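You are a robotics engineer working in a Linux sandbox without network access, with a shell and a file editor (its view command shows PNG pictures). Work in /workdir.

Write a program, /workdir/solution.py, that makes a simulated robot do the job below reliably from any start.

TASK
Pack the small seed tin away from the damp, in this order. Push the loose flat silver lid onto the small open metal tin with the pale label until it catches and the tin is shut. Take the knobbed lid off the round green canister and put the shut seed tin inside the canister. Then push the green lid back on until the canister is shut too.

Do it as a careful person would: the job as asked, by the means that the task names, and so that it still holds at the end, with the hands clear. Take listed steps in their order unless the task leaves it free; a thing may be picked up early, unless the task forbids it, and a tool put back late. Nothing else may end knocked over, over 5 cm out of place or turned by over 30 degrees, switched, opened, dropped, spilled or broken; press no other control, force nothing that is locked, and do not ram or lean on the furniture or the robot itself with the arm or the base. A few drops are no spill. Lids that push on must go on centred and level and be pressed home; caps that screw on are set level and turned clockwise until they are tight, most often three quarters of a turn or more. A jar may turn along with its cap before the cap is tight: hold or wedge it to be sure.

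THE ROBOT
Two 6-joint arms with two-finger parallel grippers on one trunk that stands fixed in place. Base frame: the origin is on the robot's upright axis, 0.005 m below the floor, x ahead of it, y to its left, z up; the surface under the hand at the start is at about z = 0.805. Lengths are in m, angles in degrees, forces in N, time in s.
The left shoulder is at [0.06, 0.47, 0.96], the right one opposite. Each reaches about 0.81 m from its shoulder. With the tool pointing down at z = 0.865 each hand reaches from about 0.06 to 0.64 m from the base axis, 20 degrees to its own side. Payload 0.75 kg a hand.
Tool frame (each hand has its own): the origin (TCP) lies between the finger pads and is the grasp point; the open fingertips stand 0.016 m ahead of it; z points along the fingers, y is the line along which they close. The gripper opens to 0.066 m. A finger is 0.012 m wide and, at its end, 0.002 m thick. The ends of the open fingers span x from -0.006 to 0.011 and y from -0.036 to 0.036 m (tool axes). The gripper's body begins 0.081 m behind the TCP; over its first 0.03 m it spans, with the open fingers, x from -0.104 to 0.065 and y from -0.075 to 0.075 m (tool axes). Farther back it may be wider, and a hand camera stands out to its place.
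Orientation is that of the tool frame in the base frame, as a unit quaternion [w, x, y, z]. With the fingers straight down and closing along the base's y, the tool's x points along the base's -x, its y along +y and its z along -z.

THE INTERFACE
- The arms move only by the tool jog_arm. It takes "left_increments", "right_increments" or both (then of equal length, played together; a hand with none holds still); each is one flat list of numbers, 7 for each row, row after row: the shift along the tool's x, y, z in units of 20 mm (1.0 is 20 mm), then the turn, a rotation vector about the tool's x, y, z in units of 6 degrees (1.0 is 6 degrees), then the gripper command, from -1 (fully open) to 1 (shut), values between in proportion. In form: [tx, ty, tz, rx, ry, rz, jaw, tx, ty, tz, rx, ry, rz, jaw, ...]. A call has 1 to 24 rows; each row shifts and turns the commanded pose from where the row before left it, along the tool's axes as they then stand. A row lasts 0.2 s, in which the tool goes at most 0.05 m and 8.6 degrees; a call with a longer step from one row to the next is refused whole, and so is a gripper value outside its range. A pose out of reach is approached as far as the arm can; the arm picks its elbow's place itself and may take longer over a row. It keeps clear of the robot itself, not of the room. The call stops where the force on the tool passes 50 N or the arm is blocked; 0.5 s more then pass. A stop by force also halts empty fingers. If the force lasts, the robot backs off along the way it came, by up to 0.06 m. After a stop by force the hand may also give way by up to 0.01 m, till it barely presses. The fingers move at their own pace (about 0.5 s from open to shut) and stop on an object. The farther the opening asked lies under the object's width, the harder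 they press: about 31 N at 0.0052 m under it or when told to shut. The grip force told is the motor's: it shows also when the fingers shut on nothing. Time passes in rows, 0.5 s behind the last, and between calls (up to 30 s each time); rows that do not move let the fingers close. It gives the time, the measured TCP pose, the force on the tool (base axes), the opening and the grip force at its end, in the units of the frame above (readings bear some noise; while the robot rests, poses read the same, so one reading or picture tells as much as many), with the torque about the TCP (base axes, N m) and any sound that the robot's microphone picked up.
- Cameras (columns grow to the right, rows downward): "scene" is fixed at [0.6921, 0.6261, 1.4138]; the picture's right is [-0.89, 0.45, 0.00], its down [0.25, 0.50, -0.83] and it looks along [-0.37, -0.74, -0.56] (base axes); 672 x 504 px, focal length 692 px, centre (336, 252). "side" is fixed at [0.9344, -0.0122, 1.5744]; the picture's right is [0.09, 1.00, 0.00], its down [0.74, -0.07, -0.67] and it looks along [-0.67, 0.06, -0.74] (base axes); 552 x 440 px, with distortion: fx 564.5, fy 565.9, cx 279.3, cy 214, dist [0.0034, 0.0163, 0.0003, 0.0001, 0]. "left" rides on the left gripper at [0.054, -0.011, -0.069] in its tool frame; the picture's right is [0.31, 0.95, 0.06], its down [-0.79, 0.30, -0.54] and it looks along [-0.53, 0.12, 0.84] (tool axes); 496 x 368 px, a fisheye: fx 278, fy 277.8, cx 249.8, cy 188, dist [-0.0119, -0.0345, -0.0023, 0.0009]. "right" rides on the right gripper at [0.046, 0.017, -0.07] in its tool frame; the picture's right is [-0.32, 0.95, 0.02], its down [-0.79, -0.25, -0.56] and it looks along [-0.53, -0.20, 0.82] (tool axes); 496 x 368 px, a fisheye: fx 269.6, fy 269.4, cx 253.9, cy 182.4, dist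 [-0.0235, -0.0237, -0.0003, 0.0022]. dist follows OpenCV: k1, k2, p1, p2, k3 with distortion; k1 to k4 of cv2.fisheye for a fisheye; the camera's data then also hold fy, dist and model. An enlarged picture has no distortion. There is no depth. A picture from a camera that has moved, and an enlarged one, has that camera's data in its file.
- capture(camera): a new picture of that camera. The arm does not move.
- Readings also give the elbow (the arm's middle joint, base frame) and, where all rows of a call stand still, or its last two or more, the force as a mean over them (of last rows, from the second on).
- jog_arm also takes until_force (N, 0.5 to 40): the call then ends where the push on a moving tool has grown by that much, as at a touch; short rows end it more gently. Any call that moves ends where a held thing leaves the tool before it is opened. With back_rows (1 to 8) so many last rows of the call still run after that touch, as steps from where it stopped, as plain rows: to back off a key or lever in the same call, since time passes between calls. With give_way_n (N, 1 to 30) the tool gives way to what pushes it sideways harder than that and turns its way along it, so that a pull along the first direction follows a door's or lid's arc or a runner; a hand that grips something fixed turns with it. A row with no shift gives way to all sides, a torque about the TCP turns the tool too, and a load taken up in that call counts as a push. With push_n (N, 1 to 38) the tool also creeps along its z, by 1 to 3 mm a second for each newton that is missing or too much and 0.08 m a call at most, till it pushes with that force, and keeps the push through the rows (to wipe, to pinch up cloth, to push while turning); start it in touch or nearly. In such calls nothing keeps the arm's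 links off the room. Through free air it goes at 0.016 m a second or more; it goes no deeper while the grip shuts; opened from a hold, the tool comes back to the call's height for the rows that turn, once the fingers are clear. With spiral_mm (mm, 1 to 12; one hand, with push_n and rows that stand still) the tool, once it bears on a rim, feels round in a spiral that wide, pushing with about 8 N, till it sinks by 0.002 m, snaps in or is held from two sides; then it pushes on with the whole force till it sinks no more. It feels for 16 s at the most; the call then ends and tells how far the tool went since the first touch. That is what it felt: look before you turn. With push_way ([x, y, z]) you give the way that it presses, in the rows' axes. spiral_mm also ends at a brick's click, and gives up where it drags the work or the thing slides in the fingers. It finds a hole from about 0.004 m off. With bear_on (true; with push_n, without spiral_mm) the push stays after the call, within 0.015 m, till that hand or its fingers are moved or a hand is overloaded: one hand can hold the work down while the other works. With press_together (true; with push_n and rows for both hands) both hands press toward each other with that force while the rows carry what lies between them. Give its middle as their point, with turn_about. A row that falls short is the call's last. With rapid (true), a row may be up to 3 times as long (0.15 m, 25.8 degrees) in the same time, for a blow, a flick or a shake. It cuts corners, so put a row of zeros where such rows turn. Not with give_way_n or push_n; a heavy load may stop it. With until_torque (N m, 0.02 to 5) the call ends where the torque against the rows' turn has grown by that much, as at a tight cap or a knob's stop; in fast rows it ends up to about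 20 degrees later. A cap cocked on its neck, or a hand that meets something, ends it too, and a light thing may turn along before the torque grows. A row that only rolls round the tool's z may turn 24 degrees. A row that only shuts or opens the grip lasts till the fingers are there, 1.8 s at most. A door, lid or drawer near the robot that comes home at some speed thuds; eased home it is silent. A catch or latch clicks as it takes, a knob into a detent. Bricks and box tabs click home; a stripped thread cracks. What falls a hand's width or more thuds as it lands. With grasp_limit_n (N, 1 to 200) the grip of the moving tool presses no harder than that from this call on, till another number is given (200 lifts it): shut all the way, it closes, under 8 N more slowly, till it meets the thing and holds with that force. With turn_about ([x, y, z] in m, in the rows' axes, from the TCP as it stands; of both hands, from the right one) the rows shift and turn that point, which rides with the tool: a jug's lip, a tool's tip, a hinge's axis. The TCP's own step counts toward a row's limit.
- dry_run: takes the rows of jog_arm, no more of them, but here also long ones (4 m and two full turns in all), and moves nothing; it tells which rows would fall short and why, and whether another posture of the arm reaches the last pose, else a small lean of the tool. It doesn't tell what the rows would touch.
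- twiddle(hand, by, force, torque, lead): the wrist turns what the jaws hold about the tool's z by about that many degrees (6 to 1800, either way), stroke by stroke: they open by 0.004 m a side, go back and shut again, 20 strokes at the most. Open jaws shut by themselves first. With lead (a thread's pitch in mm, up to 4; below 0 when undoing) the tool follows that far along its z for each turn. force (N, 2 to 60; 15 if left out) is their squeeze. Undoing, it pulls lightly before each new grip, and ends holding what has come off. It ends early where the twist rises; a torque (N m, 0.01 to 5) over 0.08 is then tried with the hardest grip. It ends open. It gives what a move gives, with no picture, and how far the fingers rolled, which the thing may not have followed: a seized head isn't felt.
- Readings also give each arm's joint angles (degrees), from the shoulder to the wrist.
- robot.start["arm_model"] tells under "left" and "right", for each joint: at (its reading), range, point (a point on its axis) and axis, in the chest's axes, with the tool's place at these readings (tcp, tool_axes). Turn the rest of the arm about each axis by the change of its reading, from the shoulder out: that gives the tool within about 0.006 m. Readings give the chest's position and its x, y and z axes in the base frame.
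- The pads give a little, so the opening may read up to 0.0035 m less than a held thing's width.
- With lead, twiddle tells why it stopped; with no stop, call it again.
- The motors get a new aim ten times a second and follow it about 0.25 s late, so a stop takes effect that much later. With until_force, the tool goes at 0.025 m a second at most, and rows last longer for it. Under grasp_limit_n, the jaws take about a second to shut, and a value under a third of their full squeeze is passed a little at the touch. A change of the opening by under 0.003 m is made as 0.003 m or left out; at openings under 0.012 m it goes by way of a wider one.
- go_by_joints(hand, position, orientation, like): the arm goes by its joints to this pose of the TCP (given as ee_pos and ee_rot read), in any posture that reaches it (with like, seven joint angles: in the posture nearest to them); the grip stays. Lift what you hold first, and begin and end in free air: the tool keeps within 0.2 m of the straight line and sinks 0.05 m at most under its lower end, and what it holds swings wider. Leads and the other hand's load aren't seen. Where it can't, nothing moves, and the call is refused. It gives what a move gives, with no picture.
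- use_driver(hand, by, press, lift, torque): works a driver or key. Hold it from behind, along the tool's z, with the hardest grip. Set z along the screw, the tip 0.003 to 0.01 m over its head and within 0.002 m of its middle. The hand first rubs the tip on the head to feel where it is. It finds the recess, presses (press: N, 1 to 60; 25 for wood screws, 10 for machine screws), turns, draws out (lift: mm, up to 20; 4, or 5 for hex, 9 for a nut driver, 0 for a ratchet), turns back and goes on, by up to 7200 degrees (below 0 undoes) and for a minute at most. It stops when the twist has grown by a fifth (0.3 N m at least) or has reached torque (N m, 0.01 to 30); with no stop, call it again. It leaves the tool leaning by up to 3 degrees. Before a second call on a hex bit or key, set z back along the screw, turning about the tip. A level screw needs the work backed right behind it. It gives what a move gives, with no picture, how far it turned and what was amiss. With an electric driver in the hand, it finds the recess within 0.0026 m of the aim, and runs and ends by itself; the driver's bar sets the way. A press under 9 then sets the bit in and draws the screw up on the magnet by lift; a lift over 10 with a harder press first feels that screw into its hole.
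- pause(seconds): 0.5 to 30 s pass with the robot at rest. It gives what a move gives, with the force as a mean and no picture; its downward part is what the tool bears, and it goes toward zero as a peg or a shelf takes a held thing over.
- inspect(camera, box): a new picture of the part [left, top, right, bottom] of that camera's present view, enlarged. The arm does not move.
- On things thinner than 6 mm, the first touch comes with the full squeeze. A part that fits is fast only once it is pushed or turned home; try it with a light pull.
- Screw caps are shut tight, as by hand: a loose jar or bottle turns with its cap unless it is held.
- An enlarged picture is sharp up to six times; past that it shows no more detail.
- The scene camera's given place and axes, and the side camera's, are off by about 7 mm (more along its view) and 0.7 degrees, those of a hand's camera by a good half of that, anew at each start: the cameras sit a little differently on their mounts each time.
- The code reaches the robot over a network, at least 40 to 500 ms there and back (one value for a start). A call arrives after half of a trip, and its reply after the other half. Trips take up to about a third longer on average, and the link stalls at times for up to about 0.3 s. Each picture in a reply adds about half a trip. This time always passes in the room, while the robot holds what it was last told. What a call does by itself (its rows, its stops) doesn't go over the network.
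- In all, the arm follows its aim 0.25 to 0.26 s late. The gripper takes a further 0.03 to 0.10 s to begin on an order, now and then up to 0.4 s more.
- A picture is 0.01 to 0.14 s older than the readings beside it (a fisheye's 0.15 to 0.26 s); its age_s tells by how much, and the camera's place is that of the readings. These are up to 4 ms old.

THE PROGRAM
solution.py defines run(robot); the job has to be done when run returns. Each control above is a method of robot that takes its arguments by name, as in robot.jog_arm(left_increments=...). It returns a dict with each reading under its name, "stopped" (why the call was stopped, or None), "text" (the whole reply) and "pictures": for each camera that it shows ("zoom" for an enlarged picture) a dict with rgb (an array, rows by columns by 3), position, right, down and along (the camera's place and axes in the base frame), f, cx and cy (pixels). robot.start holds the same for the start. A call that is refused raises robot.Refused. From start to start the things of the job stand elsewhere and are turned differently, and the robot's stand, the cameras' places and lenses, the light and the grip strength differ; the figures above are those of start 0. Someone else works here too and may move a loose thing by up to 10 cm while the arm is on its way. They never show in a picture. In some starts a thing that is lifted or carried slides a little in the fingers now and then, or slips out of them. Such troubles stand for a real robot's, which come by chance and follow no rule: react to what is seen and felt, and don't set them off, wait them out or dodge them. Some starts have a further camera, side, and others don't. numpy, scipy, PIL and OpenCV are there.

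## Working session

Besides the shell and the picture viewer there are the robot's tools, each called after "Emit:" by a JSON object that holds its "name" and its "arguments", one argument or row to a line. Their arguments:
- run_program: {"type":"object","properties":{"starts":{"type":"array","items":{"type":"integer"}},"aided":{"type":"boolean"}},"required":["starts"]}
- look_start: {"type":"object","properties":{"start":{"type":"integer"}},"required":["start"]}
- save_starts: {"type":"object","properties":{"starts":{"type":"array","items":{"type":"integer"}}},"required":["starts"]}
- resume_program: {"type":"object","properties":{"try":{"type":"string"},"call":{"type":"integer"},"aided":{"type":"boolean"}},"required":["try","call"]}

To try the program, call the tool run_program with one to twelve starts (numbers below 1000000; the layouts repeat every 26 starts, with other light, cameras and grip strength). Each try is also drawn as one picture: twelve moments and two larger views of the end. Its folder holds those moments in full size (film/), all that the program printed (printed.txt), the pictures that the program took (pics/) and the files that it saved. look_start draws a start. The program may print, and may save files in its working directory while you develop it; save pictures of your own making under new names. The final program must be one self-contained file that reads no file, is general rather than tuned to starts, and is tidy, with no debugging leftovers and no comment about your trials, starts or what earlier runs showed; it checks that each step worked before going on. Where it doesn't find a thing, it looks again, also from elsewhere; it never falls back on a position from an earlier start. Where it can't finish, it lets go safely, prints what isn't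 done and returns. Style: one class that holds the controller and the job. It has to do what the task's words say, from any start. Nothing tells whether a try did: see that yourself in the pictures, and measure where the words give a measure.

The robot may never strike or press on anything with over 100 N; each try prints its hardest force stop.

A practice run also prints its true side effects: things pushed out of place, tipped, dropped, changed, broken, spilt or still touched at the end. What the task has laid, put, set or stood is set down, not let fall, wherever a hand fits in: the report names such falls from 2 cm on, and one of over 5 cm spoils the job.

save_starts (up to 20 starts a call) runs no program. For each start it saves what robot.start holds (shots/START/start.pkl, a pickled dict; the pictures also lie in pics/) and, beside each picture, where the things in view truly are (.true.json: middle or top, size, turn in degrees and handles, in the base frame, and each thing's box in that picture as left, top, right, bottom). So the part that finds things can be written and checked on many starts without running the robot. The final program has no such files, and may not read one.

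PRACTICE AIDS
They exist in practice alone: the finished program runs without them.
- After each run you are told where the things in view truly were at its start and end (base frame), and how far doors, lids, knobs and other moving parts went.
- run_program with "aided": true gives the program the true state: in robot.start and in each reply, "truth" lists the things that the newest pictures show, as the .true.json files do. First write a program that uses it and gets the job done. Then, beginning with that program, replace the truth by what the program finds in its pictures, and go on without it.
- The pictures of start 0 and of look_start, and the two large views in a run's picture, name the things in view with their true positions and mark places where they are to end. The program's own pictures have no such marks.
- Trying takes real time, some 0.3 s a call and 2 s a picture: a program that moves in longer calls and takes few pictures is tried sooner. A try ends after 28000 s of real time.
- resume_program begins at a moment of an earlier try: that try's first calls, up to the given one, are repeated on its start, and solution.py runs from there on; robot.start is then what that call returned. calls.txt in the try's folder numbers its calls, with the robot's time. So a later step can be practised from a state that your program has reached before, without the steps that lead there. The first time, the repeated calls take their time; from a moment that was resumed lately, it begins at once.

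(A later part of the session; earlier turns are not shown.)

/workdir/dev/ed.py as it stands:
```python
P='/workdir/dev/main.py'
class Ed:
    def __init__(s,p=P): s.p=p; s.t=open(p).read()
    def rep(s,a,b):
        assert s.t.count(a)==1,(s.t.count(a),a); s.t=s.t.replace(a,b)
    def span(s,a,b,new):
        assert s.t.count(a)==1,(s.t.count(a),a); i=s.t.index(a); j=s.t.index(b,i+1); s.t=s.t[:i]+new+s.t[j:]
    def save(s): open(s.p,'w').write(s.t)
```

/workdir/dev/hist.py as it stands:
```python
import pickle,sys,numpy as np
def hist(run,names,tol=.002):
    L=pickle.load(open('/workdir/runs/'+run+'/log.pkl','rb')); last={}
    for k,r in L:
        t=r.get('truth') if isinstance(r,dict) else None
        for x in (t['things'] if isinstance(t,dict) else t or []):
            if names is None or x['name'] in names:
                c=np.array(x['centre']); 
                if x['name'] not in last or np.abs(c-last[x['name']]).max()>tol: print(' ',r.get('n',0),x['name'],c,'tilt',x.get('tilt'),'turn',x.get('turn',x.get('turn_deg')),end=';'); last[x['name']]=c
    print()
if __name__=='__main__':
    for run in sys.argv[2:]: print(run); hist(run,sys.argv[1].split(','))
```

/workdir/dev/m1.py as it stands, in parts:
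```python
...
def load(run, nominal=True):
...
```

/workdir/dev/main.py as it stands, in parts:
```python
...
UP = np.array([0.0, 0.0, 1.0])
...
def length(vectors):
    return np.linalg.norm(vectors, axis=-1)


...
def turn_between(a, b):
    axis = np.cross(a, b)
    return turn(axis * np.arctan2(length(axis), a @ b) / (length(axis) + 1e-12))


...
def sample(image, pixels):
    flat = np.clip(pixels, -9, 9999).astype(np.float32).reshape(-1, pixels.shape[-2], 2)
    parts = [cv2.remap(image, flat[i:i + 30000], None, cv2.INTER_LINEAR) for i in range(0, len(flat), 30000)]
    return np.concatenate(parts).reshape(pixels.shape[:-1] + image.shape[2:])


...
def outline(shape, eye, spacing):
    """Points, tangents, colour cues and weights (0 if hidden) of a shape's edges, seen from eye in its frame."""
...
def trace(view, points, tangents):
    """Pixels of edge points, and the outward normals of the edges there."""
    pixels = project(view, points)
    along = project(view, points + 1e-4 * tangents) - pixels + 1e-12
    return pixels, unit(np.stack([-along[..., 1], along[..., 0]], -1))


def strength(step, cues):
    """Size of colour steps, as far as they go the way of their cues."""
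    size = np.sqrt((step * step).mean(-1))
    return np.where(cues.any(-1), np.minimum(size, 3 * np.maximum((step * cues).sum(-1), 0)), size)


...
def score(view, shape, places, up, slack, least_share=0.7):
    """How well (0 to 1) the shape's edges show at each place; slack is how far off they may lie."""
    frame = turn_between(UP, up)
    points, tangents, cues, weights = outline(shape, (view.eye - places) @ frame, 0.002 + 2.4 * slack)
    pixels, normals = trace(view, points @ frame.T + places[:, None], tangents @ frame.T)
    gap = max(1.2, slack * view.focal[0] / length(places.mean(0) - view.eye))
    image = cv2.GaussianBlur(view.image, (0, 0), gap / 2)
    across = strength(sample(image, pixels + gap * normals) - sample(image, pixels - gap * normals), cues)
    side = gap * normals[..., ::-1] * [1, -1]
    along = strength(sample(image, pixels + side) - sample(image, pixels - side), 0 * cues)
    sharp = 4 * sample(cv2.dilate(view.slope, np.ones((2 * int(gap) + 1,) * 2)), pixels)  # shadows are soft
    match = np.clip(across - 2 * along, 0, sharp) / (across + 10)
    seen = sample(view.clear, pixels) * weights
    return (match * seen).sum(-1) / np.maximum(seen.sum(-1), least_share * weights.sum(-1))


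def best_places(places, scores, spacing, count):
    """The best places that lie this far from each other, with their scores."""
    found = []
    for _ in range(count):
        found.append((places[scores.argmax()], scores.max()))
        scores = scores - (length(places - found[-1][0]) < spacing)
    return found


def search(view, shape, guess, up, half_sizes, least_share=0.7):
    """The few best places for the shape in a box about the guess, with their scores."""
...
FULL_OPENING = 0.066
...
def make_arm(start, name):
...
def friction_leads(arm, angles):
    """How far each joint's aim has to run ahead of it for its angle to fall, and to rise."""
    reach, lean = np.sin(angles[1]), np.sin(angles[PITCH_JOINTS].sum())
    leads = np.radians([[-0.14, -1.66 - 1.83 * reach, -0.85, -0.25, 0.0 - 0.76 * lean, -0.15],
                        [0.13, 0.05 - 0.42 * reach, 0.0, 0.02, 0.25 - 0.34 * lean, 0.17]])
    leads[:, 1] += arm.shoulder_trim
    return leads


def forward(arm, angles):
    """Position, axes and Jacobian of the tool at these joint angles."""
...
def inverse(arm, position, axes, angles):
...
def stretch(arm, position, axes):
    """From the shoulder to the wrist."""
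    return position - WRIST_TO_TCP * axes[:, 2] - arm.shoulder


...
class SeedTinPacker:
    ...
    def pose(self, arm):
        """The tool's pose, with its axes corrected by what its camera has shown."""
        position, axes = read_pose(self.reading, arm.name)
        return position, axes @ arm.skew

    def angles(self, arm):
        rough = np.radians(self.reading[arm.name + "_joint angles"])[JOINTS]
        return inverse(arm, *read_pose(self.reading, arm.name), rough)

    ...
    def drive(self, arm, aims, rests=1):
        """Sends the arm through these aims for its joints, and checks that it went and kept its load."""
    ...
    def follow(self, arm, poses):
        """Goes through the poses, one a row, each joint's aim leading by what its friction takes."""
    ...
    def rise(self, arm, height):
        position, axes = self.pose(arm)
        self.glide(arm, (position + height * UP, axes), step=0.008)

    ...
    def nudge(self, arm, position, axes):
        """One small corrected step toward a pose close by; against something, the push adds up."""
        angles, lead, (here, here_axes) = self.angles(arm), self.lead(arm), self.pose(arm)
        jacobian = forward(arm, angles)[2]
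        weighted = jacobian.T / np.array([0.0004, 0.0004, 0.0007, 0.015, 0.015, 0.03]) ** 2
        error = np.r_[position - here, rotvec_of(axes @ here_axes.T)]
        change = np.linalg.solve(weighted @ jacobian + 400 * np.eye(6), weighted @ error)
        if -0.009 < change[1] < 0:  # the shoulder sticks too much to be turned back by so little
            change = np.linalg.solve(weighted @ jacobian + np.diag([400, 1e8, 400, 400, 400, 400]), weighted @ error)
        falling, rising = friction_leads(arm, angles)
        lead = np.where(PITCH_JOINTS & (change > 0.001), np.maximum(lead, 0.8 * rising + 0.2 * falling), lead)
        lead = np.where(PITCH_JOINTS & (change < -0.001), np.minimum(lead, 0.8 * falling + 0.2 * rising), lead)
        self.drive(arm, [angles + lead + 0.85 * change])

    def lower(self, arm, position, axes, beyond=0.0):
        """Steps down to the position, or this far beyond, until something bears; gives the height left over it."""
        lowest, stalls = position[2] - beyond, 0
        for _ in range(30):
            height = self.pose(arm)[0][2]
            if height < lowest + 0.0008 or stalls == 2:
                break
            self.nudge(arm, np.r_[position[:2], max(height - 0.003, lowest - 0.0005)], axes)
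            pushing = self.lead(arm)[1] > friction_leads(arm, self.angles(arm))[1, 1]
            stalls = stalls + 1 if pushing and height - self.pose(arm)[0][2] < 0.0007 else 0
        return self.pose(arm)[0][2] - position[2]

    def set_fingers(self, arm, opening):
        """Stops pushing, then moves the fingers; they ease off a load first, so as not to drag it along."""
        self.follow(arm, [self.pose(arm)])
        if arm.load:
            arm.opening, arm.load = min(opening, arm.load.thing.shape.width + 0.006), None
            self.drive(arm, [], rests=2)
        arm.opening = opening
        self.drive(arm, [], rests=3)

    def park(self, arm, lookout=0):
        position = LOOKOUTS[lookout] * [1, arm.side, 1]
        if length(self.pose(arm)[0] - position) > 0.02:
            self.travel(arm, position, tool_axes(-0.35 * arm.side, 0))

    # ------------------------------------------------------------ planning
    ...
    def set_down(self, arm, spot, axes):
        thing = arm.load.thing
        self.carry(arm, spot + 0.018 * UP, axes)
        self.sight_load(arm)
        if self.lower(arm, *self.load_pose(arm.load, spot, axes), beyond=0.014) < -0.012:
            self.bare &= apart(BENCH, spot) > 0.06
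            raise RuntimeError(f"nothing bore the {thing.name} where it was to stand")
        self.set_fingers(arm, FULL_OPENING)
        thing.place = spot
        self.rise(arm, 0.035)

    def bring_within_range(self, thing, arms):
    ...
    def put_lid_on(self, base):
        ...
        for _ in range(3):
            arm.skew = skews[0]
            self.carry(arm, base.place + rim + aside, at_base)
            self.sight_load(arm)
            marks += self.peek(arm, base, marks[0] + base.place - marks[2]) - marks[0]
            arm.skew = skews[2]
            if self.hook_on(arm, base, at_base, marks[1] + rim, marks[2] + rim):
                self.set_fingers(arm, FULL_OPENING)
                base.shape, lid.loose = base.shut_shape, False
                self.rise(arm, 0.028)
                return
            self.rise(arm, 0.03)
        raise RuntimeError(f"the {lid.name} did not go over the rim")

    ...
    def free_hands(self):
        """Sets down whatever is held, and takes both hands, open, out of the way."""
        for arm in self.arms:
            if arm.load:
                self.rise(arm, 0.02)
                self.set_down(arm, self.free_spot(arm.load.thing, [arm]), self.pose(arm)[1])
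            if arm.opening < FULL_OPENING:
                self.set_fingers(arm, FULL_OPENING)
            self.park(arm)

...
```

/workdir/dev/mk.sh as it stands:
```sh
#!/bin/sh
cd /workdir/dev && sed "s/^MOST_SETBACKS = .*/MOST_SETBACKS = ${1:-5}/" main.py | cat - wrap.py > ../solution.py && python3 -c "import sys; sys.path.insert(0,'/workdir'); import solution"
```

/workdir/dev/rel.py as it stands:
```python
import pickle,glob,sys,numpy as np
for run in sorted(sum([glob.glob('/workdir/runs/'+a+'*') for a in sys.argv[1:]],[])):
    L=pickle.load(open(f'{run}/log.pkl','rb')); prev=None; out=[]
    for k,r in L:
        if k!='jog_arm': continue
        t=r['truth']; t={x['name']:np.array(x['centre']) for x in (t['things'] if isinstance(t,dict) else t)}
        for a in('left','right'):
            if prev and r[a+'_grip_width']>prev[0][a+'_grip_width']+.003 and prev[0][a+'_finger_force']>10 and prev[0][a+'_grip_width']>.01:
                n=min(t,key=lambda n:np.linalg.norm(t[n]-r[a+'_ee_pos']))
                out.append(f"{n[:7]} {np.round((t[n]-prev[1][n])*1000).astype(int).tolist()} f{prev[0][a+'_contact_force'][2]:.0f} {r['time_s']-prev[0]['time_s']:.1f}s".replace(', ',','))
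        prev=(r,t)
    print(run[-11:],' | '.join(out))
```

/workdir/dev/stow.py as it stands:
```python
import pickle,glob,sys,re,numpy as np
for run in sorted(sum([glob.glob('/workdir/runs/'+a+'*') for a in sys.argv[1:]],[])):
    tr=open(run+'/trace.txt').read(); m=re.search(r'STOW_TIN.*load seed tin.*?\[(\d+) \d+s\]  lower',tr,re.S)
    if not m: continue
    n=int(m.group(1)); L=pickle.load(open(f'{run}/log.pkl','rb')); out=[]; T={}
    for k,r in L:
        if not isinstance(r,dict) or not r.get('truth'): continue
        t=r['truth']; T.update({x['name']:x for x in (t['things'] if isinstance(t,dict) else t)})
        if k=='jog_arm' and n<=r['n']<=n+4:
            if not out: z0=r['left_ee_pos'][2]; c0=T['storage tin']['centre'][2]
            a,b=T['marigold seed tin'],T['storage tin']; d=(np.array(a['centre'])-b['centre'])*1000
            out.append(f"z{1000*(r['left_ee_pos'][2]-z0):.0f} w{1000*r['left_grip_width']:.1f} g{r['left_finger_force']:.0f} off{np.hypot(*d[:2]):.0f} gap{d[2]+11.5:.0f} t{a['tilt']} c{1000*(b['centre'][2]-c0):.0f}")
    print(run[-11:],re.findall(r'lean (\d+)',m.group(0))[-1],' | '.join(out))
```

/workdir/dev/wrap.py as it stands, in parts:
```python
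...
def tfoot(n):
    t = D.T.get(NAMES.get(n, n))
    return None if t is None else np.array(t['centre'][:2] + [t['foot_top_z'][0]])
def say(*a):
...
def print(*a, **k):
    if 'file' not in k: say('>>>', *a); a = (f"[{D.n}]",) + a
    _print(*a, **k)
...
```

```bash
cd /workdir && awk -F'[][ ]' '$2>=196 && $2<=232' runs/019_start18/trace.txt | cut -c1-200; python3 dev/hist.py "lid" 019_start18 019_start14 | sed 's/turn None//g'; awk -F'[][ ]' '$2>=10 && $2<=30' runs/019_start21/trace.txt | cut -c1-220;  python3 dev/hist.py "marigold seed tin" 019_start21 | sed 's/turn None//g;s/marigold seed tin//g' | cut -c1-300; python3 dev/rel.py 019 | sed 's/ [0-9.]*s//g'; python3 dev/stow.py 019 | cut -c1-60
```

```text
[196 341s]  sight l canister [564.8,164.7,807.0] m0.59 s0.84 up [0.2 0.1] skew [ 2.5 -1.2 -0.7] err [0.8,0.7,-3.0]
[197 344s]    follow l 9 [1.4,1.1,-3.6]
[198 344s]  sight l canister [564.1,164.6,807.6] m0.54 s0.83 up [-0.1  0.5] skew [ 2.1 -0.9 -0.5] err [0.1,0.6,-2.4]
[200 347s]  sight l canister [564.1,164.9,807.7] m0.55 s0.80 up [-0.2 -0.3] skew [ 2.4 -0.9 -0.6] err [0.1,0.9,-2.3]
[201 350s]    follow l 4 [-1.2,0.9,-4.7]
[201 350s] GRASP left green lid
[203 354s]  sight l green lid [564.4,342.5,808.3] m0.55 s0.78 up [0.5 0.3] skew [ 2.3 -1.  -0.6] err [0.4,-0.5,-1.7]
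[212 364s]  lower -0.5,0.3,23.3|0 -1.3,0.2,18.0|0 -0.4,-0.7,14.0|3 -0.3,-1.5,10.2|4 1.0,-1.7,9.8|6 0.7,0.6,5.0|5 0.7,1.7,2.2|4 -0.3,1.7,-1.8|5 9
[216 371s]   !! None stopped in row 9 (left hand): the held thing left the tool; the commanded pose is now the measured one
[216 371s]    follow l 25 [11.5,230.1,-2.4]
[216 371s] >>> Setback: the green lid is no longer between the fingers.
[216 371s] FREE_HANDS
[220 381s]    follow l 31 [0.1,-1.2,4.8]
[230 400s] survey canister [576.0,156.0,800.0] err [12.0,-8.0,-10.0] green lid [584.0,368.0,800.0] err [15.0,-7.0,-10.0] cams [(0.85, '[-4.6,-4.2,0.2]'), (1.0, '[3.9,0.5,-4.4]')]
[230 400s] PUT_LID_ON canister
019_start18
  0 lid [0.563 0.165 0.908] tilt 0 ;  132 lid [0.565 0.164 0.907] tilt 0 ;  133 lid [0.564 0.165 0.942] tilt 0 ;  134 lid [0.565 0.346 0.847] tilt 1 ;  136 lid [0.564 0.344 0.846] tilt 1 ;  137 lid [0.563 0.344 0.843] tilt 1 ;  139 lid [0.563 0.344 0.839] tilt 1 ;  140 lid [0.562 0.343 0.837] tilt 1 ;  141 lid [0.564 0.342 0.835] tilt 1 ;  142 lid [0.562 0.342 0.833] tilt 1 ;  145 lid [0.565 0.343 0.832] tilt 0 ;  214 lid [0.565 0.341 0.832] tilt 0 ;  215 lid [0.564 0.341 0.85 ] tilt 0 ;  216 lid [0.569 0.375 0.832] tilt 0 ;  257 lid [0.568 0.375 0.851] tilt 0 ;  258 lid [0.549 0.119 0.951] tilt 1 ;  259 lid [0.548 0.116 0.951] tilt 1 ;  262 lid [0.537 0.178 0.933] tilt 10 ;  263 lid [0.55  0.171 0.925] tilt 10 ;  264 lid [0.571 0.159 0.916] tilt 2 ;  265 lid [0.569 0.159 0.91 ] tilt 2 ;  266 lid [0.57  0.159 0.908] tilt 1 ;  272 lid [0.561 0.144 0.908] tilt 0 ;
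019_start14
  0 lid [0.427 0.101 0.901] tilt 0 ;  123 lid [0.427 0.103 0.935] tilt 1 ;  124 lid [0.563 0.188 0.842] tilt 1 ;  126 lid [0.562 0.188 0.836] tilt 0 ;  127 lid [0.563 0.188 0.833] tilt 0 ;  128 lid [0.564 0.187 0.83 ] tilt 0 ;  129 lid [0.563 0.186 0.828] tilt 1 ;  130 lid [0.562 0.187 0.825] tilt 1 ;  134 lid [0.564 0.185 0.825] tilt 0 ;  135 lid [0.56  0.177 0.825] tilt 0 ;  195 lid [0.56  0.176 0.847] tilt 0 ;  196 lid [0.405 0.056 0.948] tilt 1 ;  199 lid [0.407 0.124 0.928] tilt 10 ;  200 lid [0.418 0.113 0.919] tilt 11 ;  201 lid [0.434 0.098 0.908] tilt 1 ;  202 lid [0.434 0.098 0.904] tilt 1 ;  203 lid [0.433 0.099 0.901] tilt 1 ;  208 lid [0.432 0.096 0.901] tilt 0 ;  209 lid [0.419 0.083 0.901] tilt 0 ;
[12 22s]  sight l seed tin [532.0,35.1,801.2] m0.50 s0.65 up [1.  1.2] skew [-1.3  0.1  0.7] err [-1.0,1.1,0.2]
[12 22s]  spot seed tin [420.0,60.0,801.0]
[12 22s]  axes l lean 21 swing [0, 0]
[12 22s] GRASP left seed tin
[13 31s]    follow l 11 [-1.2,-0.3,-7.3]
[14 31s]  sight l seed tin [531.7,35.6,803.0] m0.63 s0.75 up [0.1 0.2] skew [-1.6  0.1  0.8] err [-1.3,1.6,2.0]
[19 38s]  lower 0.5,-0.1,28.5|0 0.1,1.2,22.3|4 1.1,0.3,23.1|3 1.4,0.0,23.3|5 1.2,-0.2,23.1|4 5
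[19 38s] >>> Setback: the fingers did not get down round the seed tin.
[19 38s] FREE_HANDS
[27 50s] survey canister [440.0,284.0,800.0] err [8.0,6.0,-1.0] seed tin [540.0,36.0,800.0] err [7.0,2.0,-1.0] silver lid [464.0,-48.0,800.0] err [7.0,4.0,-1.0] cams [(0.98, '[-0.2,-0.5,5.5]'), (0.99, '[4.4,2.1,-4.8]')]
[27 50s] PUT_LID_ON seed tin
[27 50s]  spot seed tin [420.0,60.0,800.0]
[29 77s]    follow l 32 [3.6,-0.2,-5.5]
[30 77s]  sight l seed tin [531.1,38.0,803.4] m0.58 s0.61 up [-0.1  0.7] skew [-2.   0.7  1. ] err [-1.9,4.0,2.4]
[30 77s]  spot seed tin [420.0,60.0,803.0]
[30 77s]  axes l lean 21 swing [0, 0]
[30 77s] GRASP left seed tin
019_start21
  0  [0.533 0.034 0.83 ] tilt 0 ;  46  [0.532 0.035 0.846] tilt 1 ;  47  [0.421 0.059 0.841] tilt 2 ;  49  [0.421 0.058 0.836] tilt 1 ;  50  [0.419 0.059 0.833] tilt 1 ;  51  [0.42  0.058 0.831] tilt 1 ;  53  [0.421 0.056 0.831] tilt 0 ;  56  [0.42  0.058 0.83 ] tilt 0 ;  95  [0.426 0.066 0.83 ] til
019_start10 marigol [0,-1,0] f6 | tin lid [0,0,0] f6 | lid [0,0,0] f7 | tin lid [-4,2,-20] f-7 | lid [0,0,0] f11
019_start11 tin lid [0,0,0] f5 | lid [0,0,0] f4 | lid [1,0,0] f5
019_start12 marigol [0,0,0] f6 | tin lid [0,-1,-1] f3 | lid [0,1,-2] f7 | tin lid [0,0,-17] f-8 | lid [1,1,0] f5
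019_start13 marigol [0,0,0] f10 | tin lid [1,0,0] f7 | lid [0,-1,0] f5 | tin lid [-2,-2,-15] f0 | lid [0,0,0] f10
019_start14 marigol [0,0,0] f4 | tin lid [-1,0,0] f12 | lid [0,-1,0] f4 | tin lid [6,7,-14] f-9 | lid [-2,-2,0] f9
019_start16 marigol [0,0,0] f2 | tin lid [1,0,0] f9 | lid [-1,-2,0] f9 | tin lid [0,2,-14] f-9 | lid [-2,0,-1] f5
019_start18 marigol [0,0,0] f3 | tin lid [0,0,0] f7 | lid [-1,0,0] f3 | tin lid [0,0,-12] f-4 | lid [0,0,0] f10
019_start20 tin lid [0,-1,0] f10 | lid [-1,0,0] f13
019_start21 marigol [0,0,0] f6 | tin lid [1,0,1] f5 | lid [1,0,0] f2 | tin lid [1,0,-11] f-2 | lid [0,0,0] f9
019_start22 marigol [0,0,0] f6 | tin lid [0,0,0] f3 | lid [0,0,0] f8 | lid [-1,0,0] f8
/019_start7 marigol [0,0,0] f8 | tin lid [0,-1,0] f0 | lid [0,0,0] f11 | tin lid [-1,0,-19] f-6 | lid [-2,2,-1] f5
019_start10 30 z0 w58.0 g29 off13 gap15 t1 c0 | z-0 w58.2 g2
019_start11 27 z0 w58.7 g24 off14 gap17 t1 c0 | z-0 w58.7 g2
019_start12 6 z0 w58.6 g31 off0 gap12 t0 c0 | z0 w58.6 g31 o
019_start13 15 z0 w57.6 g31 off8 gap10 t0 c0 | z0 w57.6 g31 
019_start14 15 z0 w58.0 g33 off8 gap9 t0 c0 | z0 w58.0 g33 o
019_start16 6 z0 w57.8 g32 off5 gap9 t0 c0 | z-0 w57.8 g32 o
019_start18 15 z0 w57.3 g29 off8 gap7 t1 c0 | z0 w57.3 g29 o
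019_start20 15 z0 w58.6 g29 off6 gap8 t0 c0 | z-0 w58.6 g29 
019_start21 0 z0 w57.2 g25 off0 gap7 t0 c0 | z0 w57.2 g25 of
019_start22 12 z0 w58.5 g33 off10 gap8 t1 c0 | z-0 w58.5 g33
/019_start7 27 z0 w57.8 g33 off10 gap14 t0 c0 | z-0 w57.8 g3
```

```bash
cd /workdir && cat > dev/dr.py <<'E'
import sys; sys.path.insert(0,'/workdir/dev')
from m1 import *
run=sys.argv[1]; a,b=map(int,sys.argv[2:4]); L=pickle.load(open('/workdir/runs/'+run+'/log.pkl','rb')); st=L[0][1]; arms={n:make_arm(st,n) for n in('left','right')}
for k,r in L:
    if k=='jog_arm': J=r
    if k=='drive' and a<=r['n']<=b:
        arm=arms[r['arm']]; q=r['q']; p,R=forward(arm,q)[:2]; A=inverse(arm,*r['aim'],q); n=r['arm']
        print(r['n'],r['by'][:6],len(r['aims']),'t',J['time_s'],'q',np.degrees(q[[1,2,4]]).round(1),'lead',np.degrees(A-q)[[1,2,4]].round(2),'z %.1f'%(1000*p[2]),'str %.1f aim %.1f'%(1000*length(stretch(arm,p,R)),1000*length(stretch(arm,*r['aim']))),J[n+'_contact_force'],J[n+'_grip_width'],[l for l in J['text'].split('\n') if ':' not in l[:25] and 'allow' not in l])
E
python3 dev/dr.py 019_start21 9 19; python3 dev/dr.py 019_start21 28 44
```

```text
11 follow 32 t 21.5 q [39.5 52.9 60.4] lead [-1.4   0.53 -0.66] z 963.4 str 566.2 aim 565.2 [11.8, -10.9, 6.2] 0.066 []
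13 follow 11 t 30.8 q [51.3 44.1 63.9] lead [-0.6  -0.69  0.42] z 885.4 str 580.9 aim 582.0 [10.1, -9.9, 4.9] 0.066 []
15 follow 2 t 33.5 q [51.  44.6 63.3] lead [-3.16  0.23 -0.37] z 887.0 str 580.3 aim 580.0 [21.5, -20.1, -1.8] 0.066 []
16 nudge 1 t 34.7 q [51.  45.8 62.3] lead [-0.72 -0.7   0.42] z 880.8 str 578.5 aim 579.6 [11.9, -12.0, 3.6] 0.066 []
17 nudge 1 t 36.0 q [50.9 45.8 61.9] lead [-0.41 -0.75 -0.04] z 881.6 str 578.4 aim 579.6 [-2.6, 1.1, 2.7] 0.066 []
18 nudge 1 t 37.2 q [50.9 45.8 61.7] lead [-0.2  -0.72  0.12] z 881.8 str 578.4 aim 579.5 [4.7, -4.0, 5.4] 0.066 []
19 nudge 1 t 38.5 q [50.9 45.9 61.6] lead [ 0.03 -0.8   0.38] z 881.6 str 578.2 aim 579.5 [-6.1, 6.1, 3.6] 0.066 []
29 follow 32 t 77.2 q [40.3 53.1 59.5] lead [-2.2   0.51  0.03] z 954.5 str 565.8 aim 564.8 [16.9, -14.5, 6.1] 0.066 []
31 follow 10 t 81.8 q [49.1 46.7 62.6] lead [ 0.06 -0.48 -0.09] z 895.6 str 576.9 aim 577.7 [6.2, -6.0, 7.1] 0.066 []
33 follow 5 t 84.8 q [51.1 44.6 63.6] lead [-0.55 -0.51 -0.32] z 885.3 str 580.3 aim 581.0 [-25.9, 24.1, -3.2] 0.066 []
34 nudge 1 t 86.1 q [51.6 44.6 63.3] lead [-0.94  0.23 -0.66] z 880.6 str 580.3 aim 580.0 [-24.9, 22.3, -3.0] 0.066 []
35 nudge 1 t 87.3 q [51.7 45.4 62.1] lead [-1.02 -0.1  -0.07] z 875.7 str 579.0 aim 579.2 [12.6, -10.6, 4.7] 0.066 []
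36 nudge 1 t 88.6 q [51.8 45.3 62. ] lead [-1.17  0.48 -0.57] z 874.8 str 579.2 aim 578.4 [10.4, -8.9, 5.1] 0.066 []
37 nudge 1 t 89.8 q [51.7 46.4 61. ] lead [-1.03 -0.17  0.08] z 870.4 str 577.4 aim 577.7 [-0.5, -0.7, 0.9] 0.066 []
38 nudge 1 t 91.1 q [51.8 46.3 60.9] lead [-0.84  0.24 -0.55] z 870.1 str 577.6 aim 577.2 [-1.9, 1.9, 3.2] 0.066 []
39 nudge 1 t 92.3 q [51.7 47.2 60.2] lead [-0.76 -0.24 -0.21] z 865.8 str 576.2 aim 576.5 [4.4, -5.3, 4.8] 0.066 []
40 nudge 1 t 93.6 q [51.7 47.2 59.9] lead [-0.57 -0.06 -0.35] z 865.8 str 576.1 aim 576.2 [-4.3, 3.4, 3.4] 0.066 []
41 nudge 1 t 94.9 q [51.7 47.5 59.6] lead [-0.41 -0.14 -0.27] z 864.7 str 575.7 aim 575.9 [-3.3, 3.4, 4.1] 0.066 []
42 nudge 1 t 96.1 q [51.7 47.8 59.3] lead [-0.23 -0.33 -0.13] z 863.1 str 575.2 aim 575.8 [6.7, -4.2, 5.7] 0.066 []
43 nudge 1 t 97.4 q [51.9 48.2 58.7] lead [-0.19 -0.79  0.19] z 858.5 str 574.4 aim 575.7 [-2.3, 2.6, 2.9] 0.066 []
44 follow 1 t 98.8 q [52.2 48.  59. ] lead [-0.58 -0.54 -0.09] z 856.5 str 574.8 aim 575.7 [-16.5, 15.6, 1.8] 0.066 []
```

```bash
cd /workdir && cat > dev/m7.py <<'E'
import sys; sys.path.insert(0,'/workdir/dev')
from m1 import *
R=[]
for run in sorted(sum([glob.glob('/workdir/runs/'+a+'*') for a in sys.argv[1:]],[])):
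    L=pickle.load(open(run+'/log.pkl','rb'))
    for k,r in L:
        if k=='jog_arm': J=r
        if k=='drive' and r['by']=='nudge' and not r['load'] and J[r['arm']+'_grip_width']>.06:
            q=r['q']; reach=np.sin(q[1]); lean=np.sin(q[[1,2,4]].sum()); m=np.array([0,-.14-.24*reach,0,0,-.33*lean,0])
            R.append((np.degrees(r['aims'][-1]-r['q0'])-m,np.degrees(q-r['q0'])))
A,D=np.array(R).transpose(1,0,2)
for j in (0,1,2,3,4):
    print('joint',j,end=': '); w={0:.06,1:.15,2:.25,3:.15,4:.2}[j]
    for b in range(-7,7):
        m=np.round(A[:,j]/w)==b
        if m.sum()>3: print(f"{b*w:.2f}:{D[m,j].mean():.2f}±{D[m,j].std():.2f}({m.sum()})",end=' ')
    print()
E
python3 dev/m7.py 019 018
```

```text
joint 0: -0.36:-0.10±0.07(7) -0.30:-0.13±0.08(13) -0.24:-0.06±0.05(35) -0.18:-0.06±0.08(45) -0.12:-0.02±0.04(67) -0.06:-0.00±0.03(74) 0.00:-0.00±0.03(66) 0.06:0.01±0.03(69) 0.12:0.02±0.04(62) 0.18:0.03±0.05(46) 0.24:0.06±0.06(26) 0.30:0.10±0.09(17) 0.36:0.13±0.05(4) 
joint 1: -0.75:-0.04±0.12(5) -0.60:0.01±0.06(13) -0.45:0.02±0.10(29) -0.30:0.08±0.13(41) -0.15:0.04±0.11(90) 0.00:0.13±0.14(79) 0.15:0.18±0.14(90) 0.30:0.27±0.16(83) 0.45:0.34±0.15(62) 0.60:0.43±0.13(18) 0.75:0.44±0.20(9) 0.90:0.63±0.39(4) 
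joint 2: -1.25:-0.41±0.23(5) -1.00:-0.07±0.23(10) -0.75:-0.07±0.16(32) -0.50:0.04±0.16(12) -0.25:-0.01±0.17(17) 0.00:0.19±0.31(147) 0.25:0.26±0.30(133) 0.50:0.32±0.30(88) 0.75:0.54±0.29(51) 1.00:0.71±0.46(27) 1.25:0.75±0.45(5) 1.50:0.93±0.34(4) 
joint 3: -0.75:-0.50±0.28(4) -0.60:-0.44±0.22(12) -0.45:-0.29±0.22(25) -0.30:-0.09±0.23(57) -0.15:-0.05±0.12(97) 0.00:-0.01±0.09(101) 0.15:0.06±0.13(87) 0.30:0.13±0.18(70) 0.45:0.21±0.20(48) 0.60:0.31±0.23(20) 0.90:0.74±0.35(7) 
joint 4: -1.40:-0.92±0.34(11) -1.20:-0.87±0.32(38) -1.00:-0.62±0.31(47) -0.80:-0.52±0.28(98) -0.60:-0.39±0.22(99) -0.40:-0.36±0.28(120) -0.20:-0.18±0.23(83) 0.00:-0.12±0.17(8) 0.20:-0.09±0.16(13) 0.40:-0.02±0.29(6) 
```

```bash
cd /workdir && cat > dev/snd.py <<'E'
import glob,sys,re
for run in sorted(sum([glob.glob('/workdir/runs/'+a+'*') for a in sys.argv[1:]],[])):
    out=''
    for l in open(run+'/trace.txt'):
        for k,c in (('PUT_LID_ON',' L:'),('PRESS_HOME',' P:'),('OPEN_CANISTER',' O:'),('STOW_TIN',' S:')):
            if k in l: out+=c
        m=re.search(r'!! (.*?) (None|stopped)',l)
        if m: out+=m.group(1)+('!' if m.group(2)!='None' else '')+','
    print(run.split('/')[-1],out)
E
python3 dev/snd.py 016 017 018 019; for r in runs/01[89]_*; do python3 - $r <<'E'
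import pickle,sys
L=pickle.load(open(sys.argv[1]+'/log.pkl','rb')); print(sum(1 for k,r in L if k=='drive' and r['by']=='press_home')-1,end=' ')
E
done
```

```text
016_start17  L:snap, O:pop, S: L:snap,
016_start3  L: L: P:snap, O:pop, S: L:snap,
017_start0  L: P:None!, P: P:
017_start1  L: L: P:snap, O:pop, S: L:snap,
017_start19  L:snap, O:pop, S: L:snap,
017_start2  L: L: P:snap, O:pop, S: L:snap,
017_start25  L: L: P:snap, O:pop, S: L: L:
017_start5  L: P:snap, O:pop, S: L:snap,pop, P:snap,
017_start6  L: L:snap, O:pop, S: L:snap,
017_start9  L:snap, O:pop, S: L:snap,
018_start0  L: L: P:snap, O:pop, S: L:snap,
018_start25  L: P:snap, O:pop, S: L:snap,
019_start10  L:snap, O:pop, S: L:snap,
019_start11  L: P:snap, O:pop, S: L:snap,
019_start12  L:snap, O:pop, S: L:snap,
019_start13  L: P:snap, O:pop, S: L:snap,
019_start14  L: P:snap, O:pop, S: L:snap,
019_start16  L: P:snap, O:pop, S: L:snap,
019_start18  L: L: P:snap, O:pop, S: L:None!, L:snap,
019_start20  L: P:snap, O:pop, S: L:snap,
019_start21  L: L: P:snap, O:pop, S: L:snap,
019_start22  L:snap, O:pop, S: L:snap,
019_start7  L: P:snap, O:pop, S: L:snap,
3 1 -1 4 -1 1 5 4 4 3 4 -1 4 
```

```bash
cd /workdir/dev && python3 - <<'E'
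from ed import *
e=Ed()
e.span('    leads = np.radians([[-0.14','    leads[:, 1] +=','''    leads = np.radians([[-0.13, -1.95 - 1.65 * reach, -0.95, -0.13, -0.2 - 0.46 * lean, -0.12],
                        [0.13, -0.14 - 0.24 * reach, 0.03, 0.13, 0.23 - 0.2 * lean, 0.18]])
''')
e.span('''    frame = turn_between(UP, up)
    points, tangents, cues, weights = outline(shape, (view.eye - places)''','def best_places','''    frame, scores = turn_between(UP, up), []
    gap = max(1.2, slack * view.focal[0] / length(places.mean(0) - view.eye))
    image = cv2.GaussianBlur(view.image, (0, 0), gap / 2)
    sharpest = 4 * cv2.dilate(view.slope, np.ones((2 * int(gap) + 1,) * 2))  # caps the soft edges of shadows
    for batch in np.array_split(places, len(places) // 500 + 1):
        points, tangents, cues, weights = outline(shape, (view.eye - batch) @ frame, 0.002 + 2.4 * slack)
        pixels, normals = trace(view, points @ frame.T + batch[:, None], tangents @ frame.T)
        across = strength(sample(image, pixels + gap * normals) - sample(image, pixels - gap * normals), cues)
        side = gap * normals[..., ::-1] * [1, -1]
        along = strength(sample(image, pixels + side) - sample(image, pixels - side), 0 * cues)
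        match = np.clip(across - 2 * along, 0, sample(sharpest, pixels)) / (across + 10)
        seen = sample(view.clear, pixels) * weights
        scores.append((match * seen).sum(-1) / np.maximum(seen.sum(-1), least_share * weights.sum(-1)))
    return np.concatenate(scores)


''')
e.rep('0.8 * rising + 0.2 * falling','0.92 * rising + 0.08 * falling')
e.rep('0.8 * falling + 0.2 * rising','0.92 * falling + 0.08 * rising')
e.rep('friction_leads(arm, self.angles(arm))[1, 1]','friction_leads(arm, self.angles(arm))[1, 1] + 0.005')
e.span('    def set_fingers(','    def park(','''    def set_fingers(self, arm, opening):
        """Stops pushing, then moves the fingers."""
        if opening != arm.opening:
            self.follow(arm, [self.pose(arm)])
            arm.opening, arm.load = opening, None
            self.drive(arm, [], rests=3)

    def let_go(self, arm):
        """Opens only a little until the fingers are clear, as they would drag a lid that they rest on."""
        self.set_fingers(arm, min(arm.load.thing.shape.width + 0.009, FULL_OPENING))
        self.rise(arm, 0.03)
        self.set_fingers(arm, FULL_OPENING)

''')
e.rep('''        self.set_fingers(arm, FULL_OPENING)
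        thing.place = spot
        self.rise(arm, 0.035)
''','''        thing.place = spot
        self.let_go(arm)
''')
e.rep('''                self.set_fingers(arm, FULL_OPENING)
                base.shape, lid.loose = base.shut_shape, False
                self.rise(arm, 0.028)
''','''                base.shape, lid.loose = base.shut_shape, False
                self.let_go(arm)
''')
e.rep('''            if arm.opening < FULL_OPENING:
                self.set_fingers(arm, FULL_OPENING)
''','''            self.set_fingers(arm, FULL_OPENING)
''')
e.save()
E
./mk.sh 5; du -sh ../runs; df -h /workdir | tail -1
```

```text
1.7G	../runs
/dev/vda        252G  3.2G   78G   4% /
```

Emit:
{"name": "run_program", "arguments": {
  "starts": [15,23,24,4,8,26,27,28,29,30,31,32],
  "aided": true
}}

```text
start 15: the program ran to its end; ended at 398 s after 230 calls; force stops 0; side effects: none; picture: runs/020_start15/film.png
truly, at the start (base frame, m): marigold seed tin middle [0.539, -0.013, 0.827], turned -12.0 degrees; storage tin middle [0.609, 0.155, 0.843], turned -73.0 degrees; tin lid middle [0.511, -0.27, 0.805], turned -123.0 degrees; lid middle [0.609, 0.155, 0.896], turned -73.0 degrees
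truly, at the end (base frame, m): marigold seed tin middle [0.625, 0.146, 0.831], turned 8.0 degrees; storage tin middle [0.617, 0.151, 0.843], turned -75.0 degrees; grow bag rim middle [0.436, 0.533, 0.991]; open grow bag middle [0.436, 0.533, 0.875], turned -84.0 degrees; lid middle [0.617, 0.151, 0.896], turned -73.0 degrees; tin lid middle [0.625, 0.146, 0.857], turned -84.0 degrees
[230] The shut seed tin is in the shut canister.

start 23: the program ran to its end; ended at 430 s after 224 calls; force stops 0; side effects: none; picture: runs/020_start23/film.png
truly, at the start (base frame, m): marigold seed tin middle [0.499, -0.022, 0.836], turned 38.0 degrees; storage tin middle [0.599, 0.153, 0.852], turned 92.0 degrees; lid middle [0.599, 0.153, 0.905], turned 92.0 degrees; grow bag rim middle [0.484, 0.595, 0.999]; tin lid middle [0.56, -0.189, 0.813], turned -89.0 degrees; open grow bag middle [0.484, 0.596, 0.883], turned -85.0 degrees
truly, at the end (base frame, m): marigold seed tin middle [0.613, 0.141, 0.84], turned 59.0 degrees; storage tin middle [0.604, 0.148, 0.852], turned 92.0 degrees; lid middle [0.604, 0.148, 0.905], turned 91.0 degrees; grow bag rim middle [0.484, 0.595, 0.999]; tin lid middle [0.613, 0.141, 0.866], turned -52.0 degrees
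[224] The shut seed tin is in the shut canister.

start 24: the program ran to its end; ended at 477 s after 224 calls; force stops 0; side effects: none; picture: runs/020_start24/film.png
truly, at the start (base frame, m): marigold seed tin middle [0.512, -0.085, 0.838], turned -163.0 degrees; storage tin middle [0.496, 0.155, 0.854], turned -114.0 degrees; lid middle [0.496, 0.155, 0.907], turned -114.0 degrees; tin lid middle [0.4, -0.194, 0.816], turned -133.0 degrees
truly, at the end (base frame, m): marigold seed tin middle [0.504, 0.148, 0.842], turned -147.0 degrees; storage tin middle [0.502, 0.15, 0.854], turned -115.0 degrees; lid middle [0.502, 0.15, 0.907], turned -114.0 degrees; tin lid middle [0.504, 0.148, 0.868], turned -114.0 degrees; grow bag rim middle [0.426, 0.604, 1.002]; open grow bag middle [0.427, 0.604, 0.886], turned -91.0 degrees
[224] The shut seed tin is in the shut canister.

start 4: the program ran to its end; ended at 338 s after 196 calls; force stops 0; side effects: none; picture: runs/020_start4/film.png
truly, at the start (base frame, m): marigold seed tin middle [0.387, -0.128, 0.825], turned 121.0 degrees; storage tin middle [0.498, 0.066, 0.841], turned -113.0 degrees; lid middle [0.498, 0.066, 0.894], turned -113.0 degrees; tin lid middle [0.462, -0.192, 0.803], turned -121.0 degrees
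truly, at the end (base frame, m): marigold seed tin middle [0.507, 0.052, 0.829], turned 142.0 degrees; storage tin middle [0.501, 0.056, 0.841], turned -112.0 degrees; lid middle [0.501, 0.057, 0.893], turned -115.0 degrees; tin lid middle [0.507, 0.052, 0.855], turned -79.0 degrees; grow bag rim middle [0.49, 0.59, 0.989]
[12] Setback: the seed tin does not show where it was.
[196] The shut seed tin is in the shut canister.

start 8: the program ran to its end; ended at 407 s after 207 calls; force stops 0; side effects: none; picture: runs/020_start8/film.png
truly, at the start (base frame, m): marigold seed tin middle [0.605, -0.1, 0.831], turned 64.0 degrees; storage tin middle [0.478, 0.145, 0.847], turned 136.0 degrees; lid middle [0.478, 0.145, 0.9], turned 136.0 degrees; tin lid middle [0.451, -0.154, 0.808], turned -40.0 degrees
truly, at the end (base frame, m): marigold seed tin middle [0.488, 0.136, 0.835], turned 91.0 degrees; storage tin middle [0.485, 0.14, 0.847], turned 131.0 degrees; lid middle [0.485, 0.141, 0.899], turned 137.0 degrees; tin lid middle [0.488, 0.136, 0.861], turned -15.0 degrees; bark crumb middle [0.607, 0.243, 0.803], turned 82.0 degrees
[207] The shut seed tin is in the shut canister.

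start 26: the program ran to its end; ended at 426 s after 248 calls; force stops 0; side effects: none; picture: runs/020_start26/film.png
truly, at the start (base frame, m): marigold seed tin middle [0.548, -0.152, 0.834], turned 11.0 degrees; storage tin middle [0.526, 0.196, 0.85], turned 8.0 degrees; lid middle [0.526, 0.196, 0.903], turned 8.0 degrees; ball of twine middle [0.603, -0.749, 0.84], turned -31.0 degrees; small spray bottle trigger middle [0.629, -0.918, 0.985], turned to -0.0 degrees (shut 0.0, open 20.0); small spray bottle middle [0.617, -0.889, 0.917], turned 112.0 degrees; plant label middle [0.583, -0.594, 0.806], turned -55.0 degrees; tin lid middle [0.451, -0.155, 0.811], turned -57.0 degrees
truly, at the end (base frame, m): marigold seed tin middle [0.541, 0.178, 0.838], turned 61.0 degrees; storage tin middle [0.531, 0.188, 0.85], turned 10.0 degrees; lid middle [0.531, 0.188, 0.903], turned 10.0 degrees; tin lid middle [0.541, 0.178, 0.864], turned -16.0 degrees; grow bag rim middle [0.436, 0.628, 0.998]
truly, parts that move: small spray bottle trigger turns from 0 (shut) to 20 (open) degrees: -0 at the start, -0 to -0 on the way, -0 at the end
[14] Setback: the seed tin does not show where it was.
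[248] The shut seed tin is in the shut canister.

start 27: the program ran to its end; ended at 387 s after 206 calls; force stops 0; side effects: none; picture: runs/020_start27/film.png
truly, at the start (base frame, m): marigold seed tin middle [0.495, 0.032, 0.837], turned 107.0 degrees; storage tin middle [0.506, 0.269, 0.853], turned 97.0 degrees; tin lid middle [0.447, -0.145, 0.814], turned -60.0 degrees; lid middle [0.506, 0.269, 0.906], turned 97.0 degrees
truly, at the end (base frame, m): marigold seed tin middle [0.518, 0.259, 0.841], turned 126.0 degrees; storage tin middle [0.514, 0.261, 0.853], turned 97.0 degrees; lid middle [0.514, 0.261, 0.906], turned 95.0 degrees; tin lid middle [0.518, 0.259, 0.867], turned -20.0 degrees; grow bag rim middle [0.399, 0.652, 1.001]; dry leaf middle [0.536, 0.465, 0.809], turned 7.0 degrees
[206] The shut seed tin is in the shut canister.

start 28: the program ran to its end; ended at 357 s after 215 calls; force stops 0; side effects: none; picture: runs/020_start28/film.png
truly, at the start (base frame, m): marigold seed tin middle [0.492, -0.069, 0.819], turned -21.0 degrees; storage tin middle [0.381, 0.119, 0.835], turned -102.0 degrees; lid middle [0.381, 0.119, 0.888], turned -102.0 degrees; ball of twine middle [0.706, -0.735, 0.825], turned -84.0 degrees; small spray bottle middle [0.702, -0.891, 0.902], turned 116.0 degrees; small spray bottle trigger middle [0.715, -0.919, 0.97], turned to -0.0 degrees (shut 0.0, open 20.0)
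truly, at the end (base frame, m): marigold seed tin middle [0.397, 0.113, 0.823], turned -6.0 degrees; storage tin middle [0.391, 0.116, 0.835], turned -104.0 degrees; lid middle [0.391, 0.116, 0.887], turned -115.0 degrees; tin lid middle [0.397, 0.113, 0.849], turned -8.0 degrees; grow bag rim middle [0.407, 0.608, 0.983]; open grow bag middle [0.407, 0.608, 0.867], turned -84.0 degrees
truly, parts that move: small spray bottle trigger turns from 0 (shut) to 20 (open) degrees: -0 at the start, -0 to -0 on the way, -0 at the end
[215] The shut seed tin is in the shut canister.

start 29: the program ran to its end; ended at 338 s after 197 calls; force stops 0; side effects: none; picture: runs/020_start29/film.png
truly, at the start (base frame, m): marigold seed tin middle [0.473, 0.017, 0.825], turned 40.0 degrees; storage tin middle [0.42, 0.135, 0.841], turned -61.0 degrees; lid middle [0.42, 0.135, 0.894], turned -61.0 degrees; tin lid middle [0.417, -0.116, 0.802], turned -107.0 degrees
truly, at the end (base frame, m): marigold seed tin middle [0.434, 0.12, 0.829], turned 47.0 degrees; storage tin middle [0.427, 0.129, 0.841], turned -61.0 degrees; lid middle [0.427, 0.129, 0.894], turned -61.0 degrees; tin lid middle [0.434, 0.12, 0.855], turned -81.0 degrees; bark crumb middle [0.582, 0.358, 0.797], turned 45.0 degrees
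[197] The shut seed tin is in the shut canister.

start 30: the program ran to its end; ended at 390 s after 220 calls; force stops 0; side effects: none; picture: runs/020_start30/film.png
truly, at the start (base frame, m): marigold seed tin middle [0.387, -0.128, 0.825], turned 121.0 degrees; storage tin middle [0.498, 0.066, 0.841], turned -113.0 degrees; tin lid middle [0.462, -0.192, 0.803], turned -121.0 degrees; lid middle [0.498, 0.066, 0.894], turned -113.0 degrees; potting scoop middle [0.628, -0.425, 0.817], turned -17.0 degrees
truly, at the end (base frame, m): marigold seed tin middle [0.507, 0.059, 0.829], turned 139.0 degrees; storage tin middle [0.504, 0.062, 0.841], turned -116.0 degrees; lid middle [0.504, 0.062, 0.894], turned -114.0 degrees; tin lid middle [0.507, 0.059, 0.855], turned -87.0 degrees; grow bag rim middle [0.49, 0.59, 0.989]
solution.py:1099: RuntimeWarning: invalid value encountered in arccos
  after('choose_axes', lambda s, r, arm, st, lo, *a, **k: len(lo) < 4 and say(' axes', arm.name[0], 'lean', round(np.degrees(np.arccos(-r[0][2, 2]))), 'swing', [round(np.degrees(np.arctan2(*outward(R)[1::-1]) - bearing_from(arm, x[0]))) for R, x in zip(r, st)]))
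[220] The shut seed tin is in the shut canister.

start 31: the program ran to its end; ended at 394 s after 224 calls; force stops 0; side effects: none; picture: runs/020_start31/film.png
truly, at the start (base frame, m): marigold seed tin middle [0.647, -0.114, 0.833], turned 110.0 degrees; storage tin middle [0.48, 0.124, 0.849], turned -148.0 degrees; lid middle [0.48, 0.124, 0.902], turned -148.0 degrees; tin lid middle [0.495, -0.166, 0.811], turned -151.0 degrees
truly, at the end (base frame, m): marigold seed tin middle [0.491, 0.117, 0.837], turned 155.0 degrees; storage tin middle [0.487, 0.123, 0.849], turned -147.0 degrees; lid middle [0.487, 0.123, 0.901], turned -150.0 degrees; tin lid middle [0.491, 0.117, 0.863], turned -101.0 degrees
[224] The shut seed tin is in the shut canister.

start 32: the program ran to its end; ended at 408 s after 249 calls; force stops 0; side effects: none; picture: runs/020_start32/film.png
truly, at the start (base frame, m): marigold seed tin middle [0.401, -0.06, 0.824], turned 113.0 degrees; storage tin middle [0.538, 0.222, 0.84], turned 41.0 degrees; lid middle [0.538, 0.222, 0.893], turned 41.0 degrees; tin lid middle [0.425, -0.141, 0.801], turned -44.0 degrees; grow bag rim middle [0.399, 0.651, 0.988]
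truly, at the end (base frame, m): marigold seed tin middle [0.55, 0.219, 0.828], turned 147.0 degrees; storage tin middle [0.545, 0.216, 0.84], turned 41.0 degrees; lid middle [0.545, 0.216, 0.893], turned 41.0 degrees; tin lid middle [0.55, 0.219, 0.854], turned -6.0 degrees; grow bag rim middle [0.399, 0.651, 0.988]
[14] Setback: the seed tin does not show where it was.
[249] The shut seed tin is in the shut canister.
```

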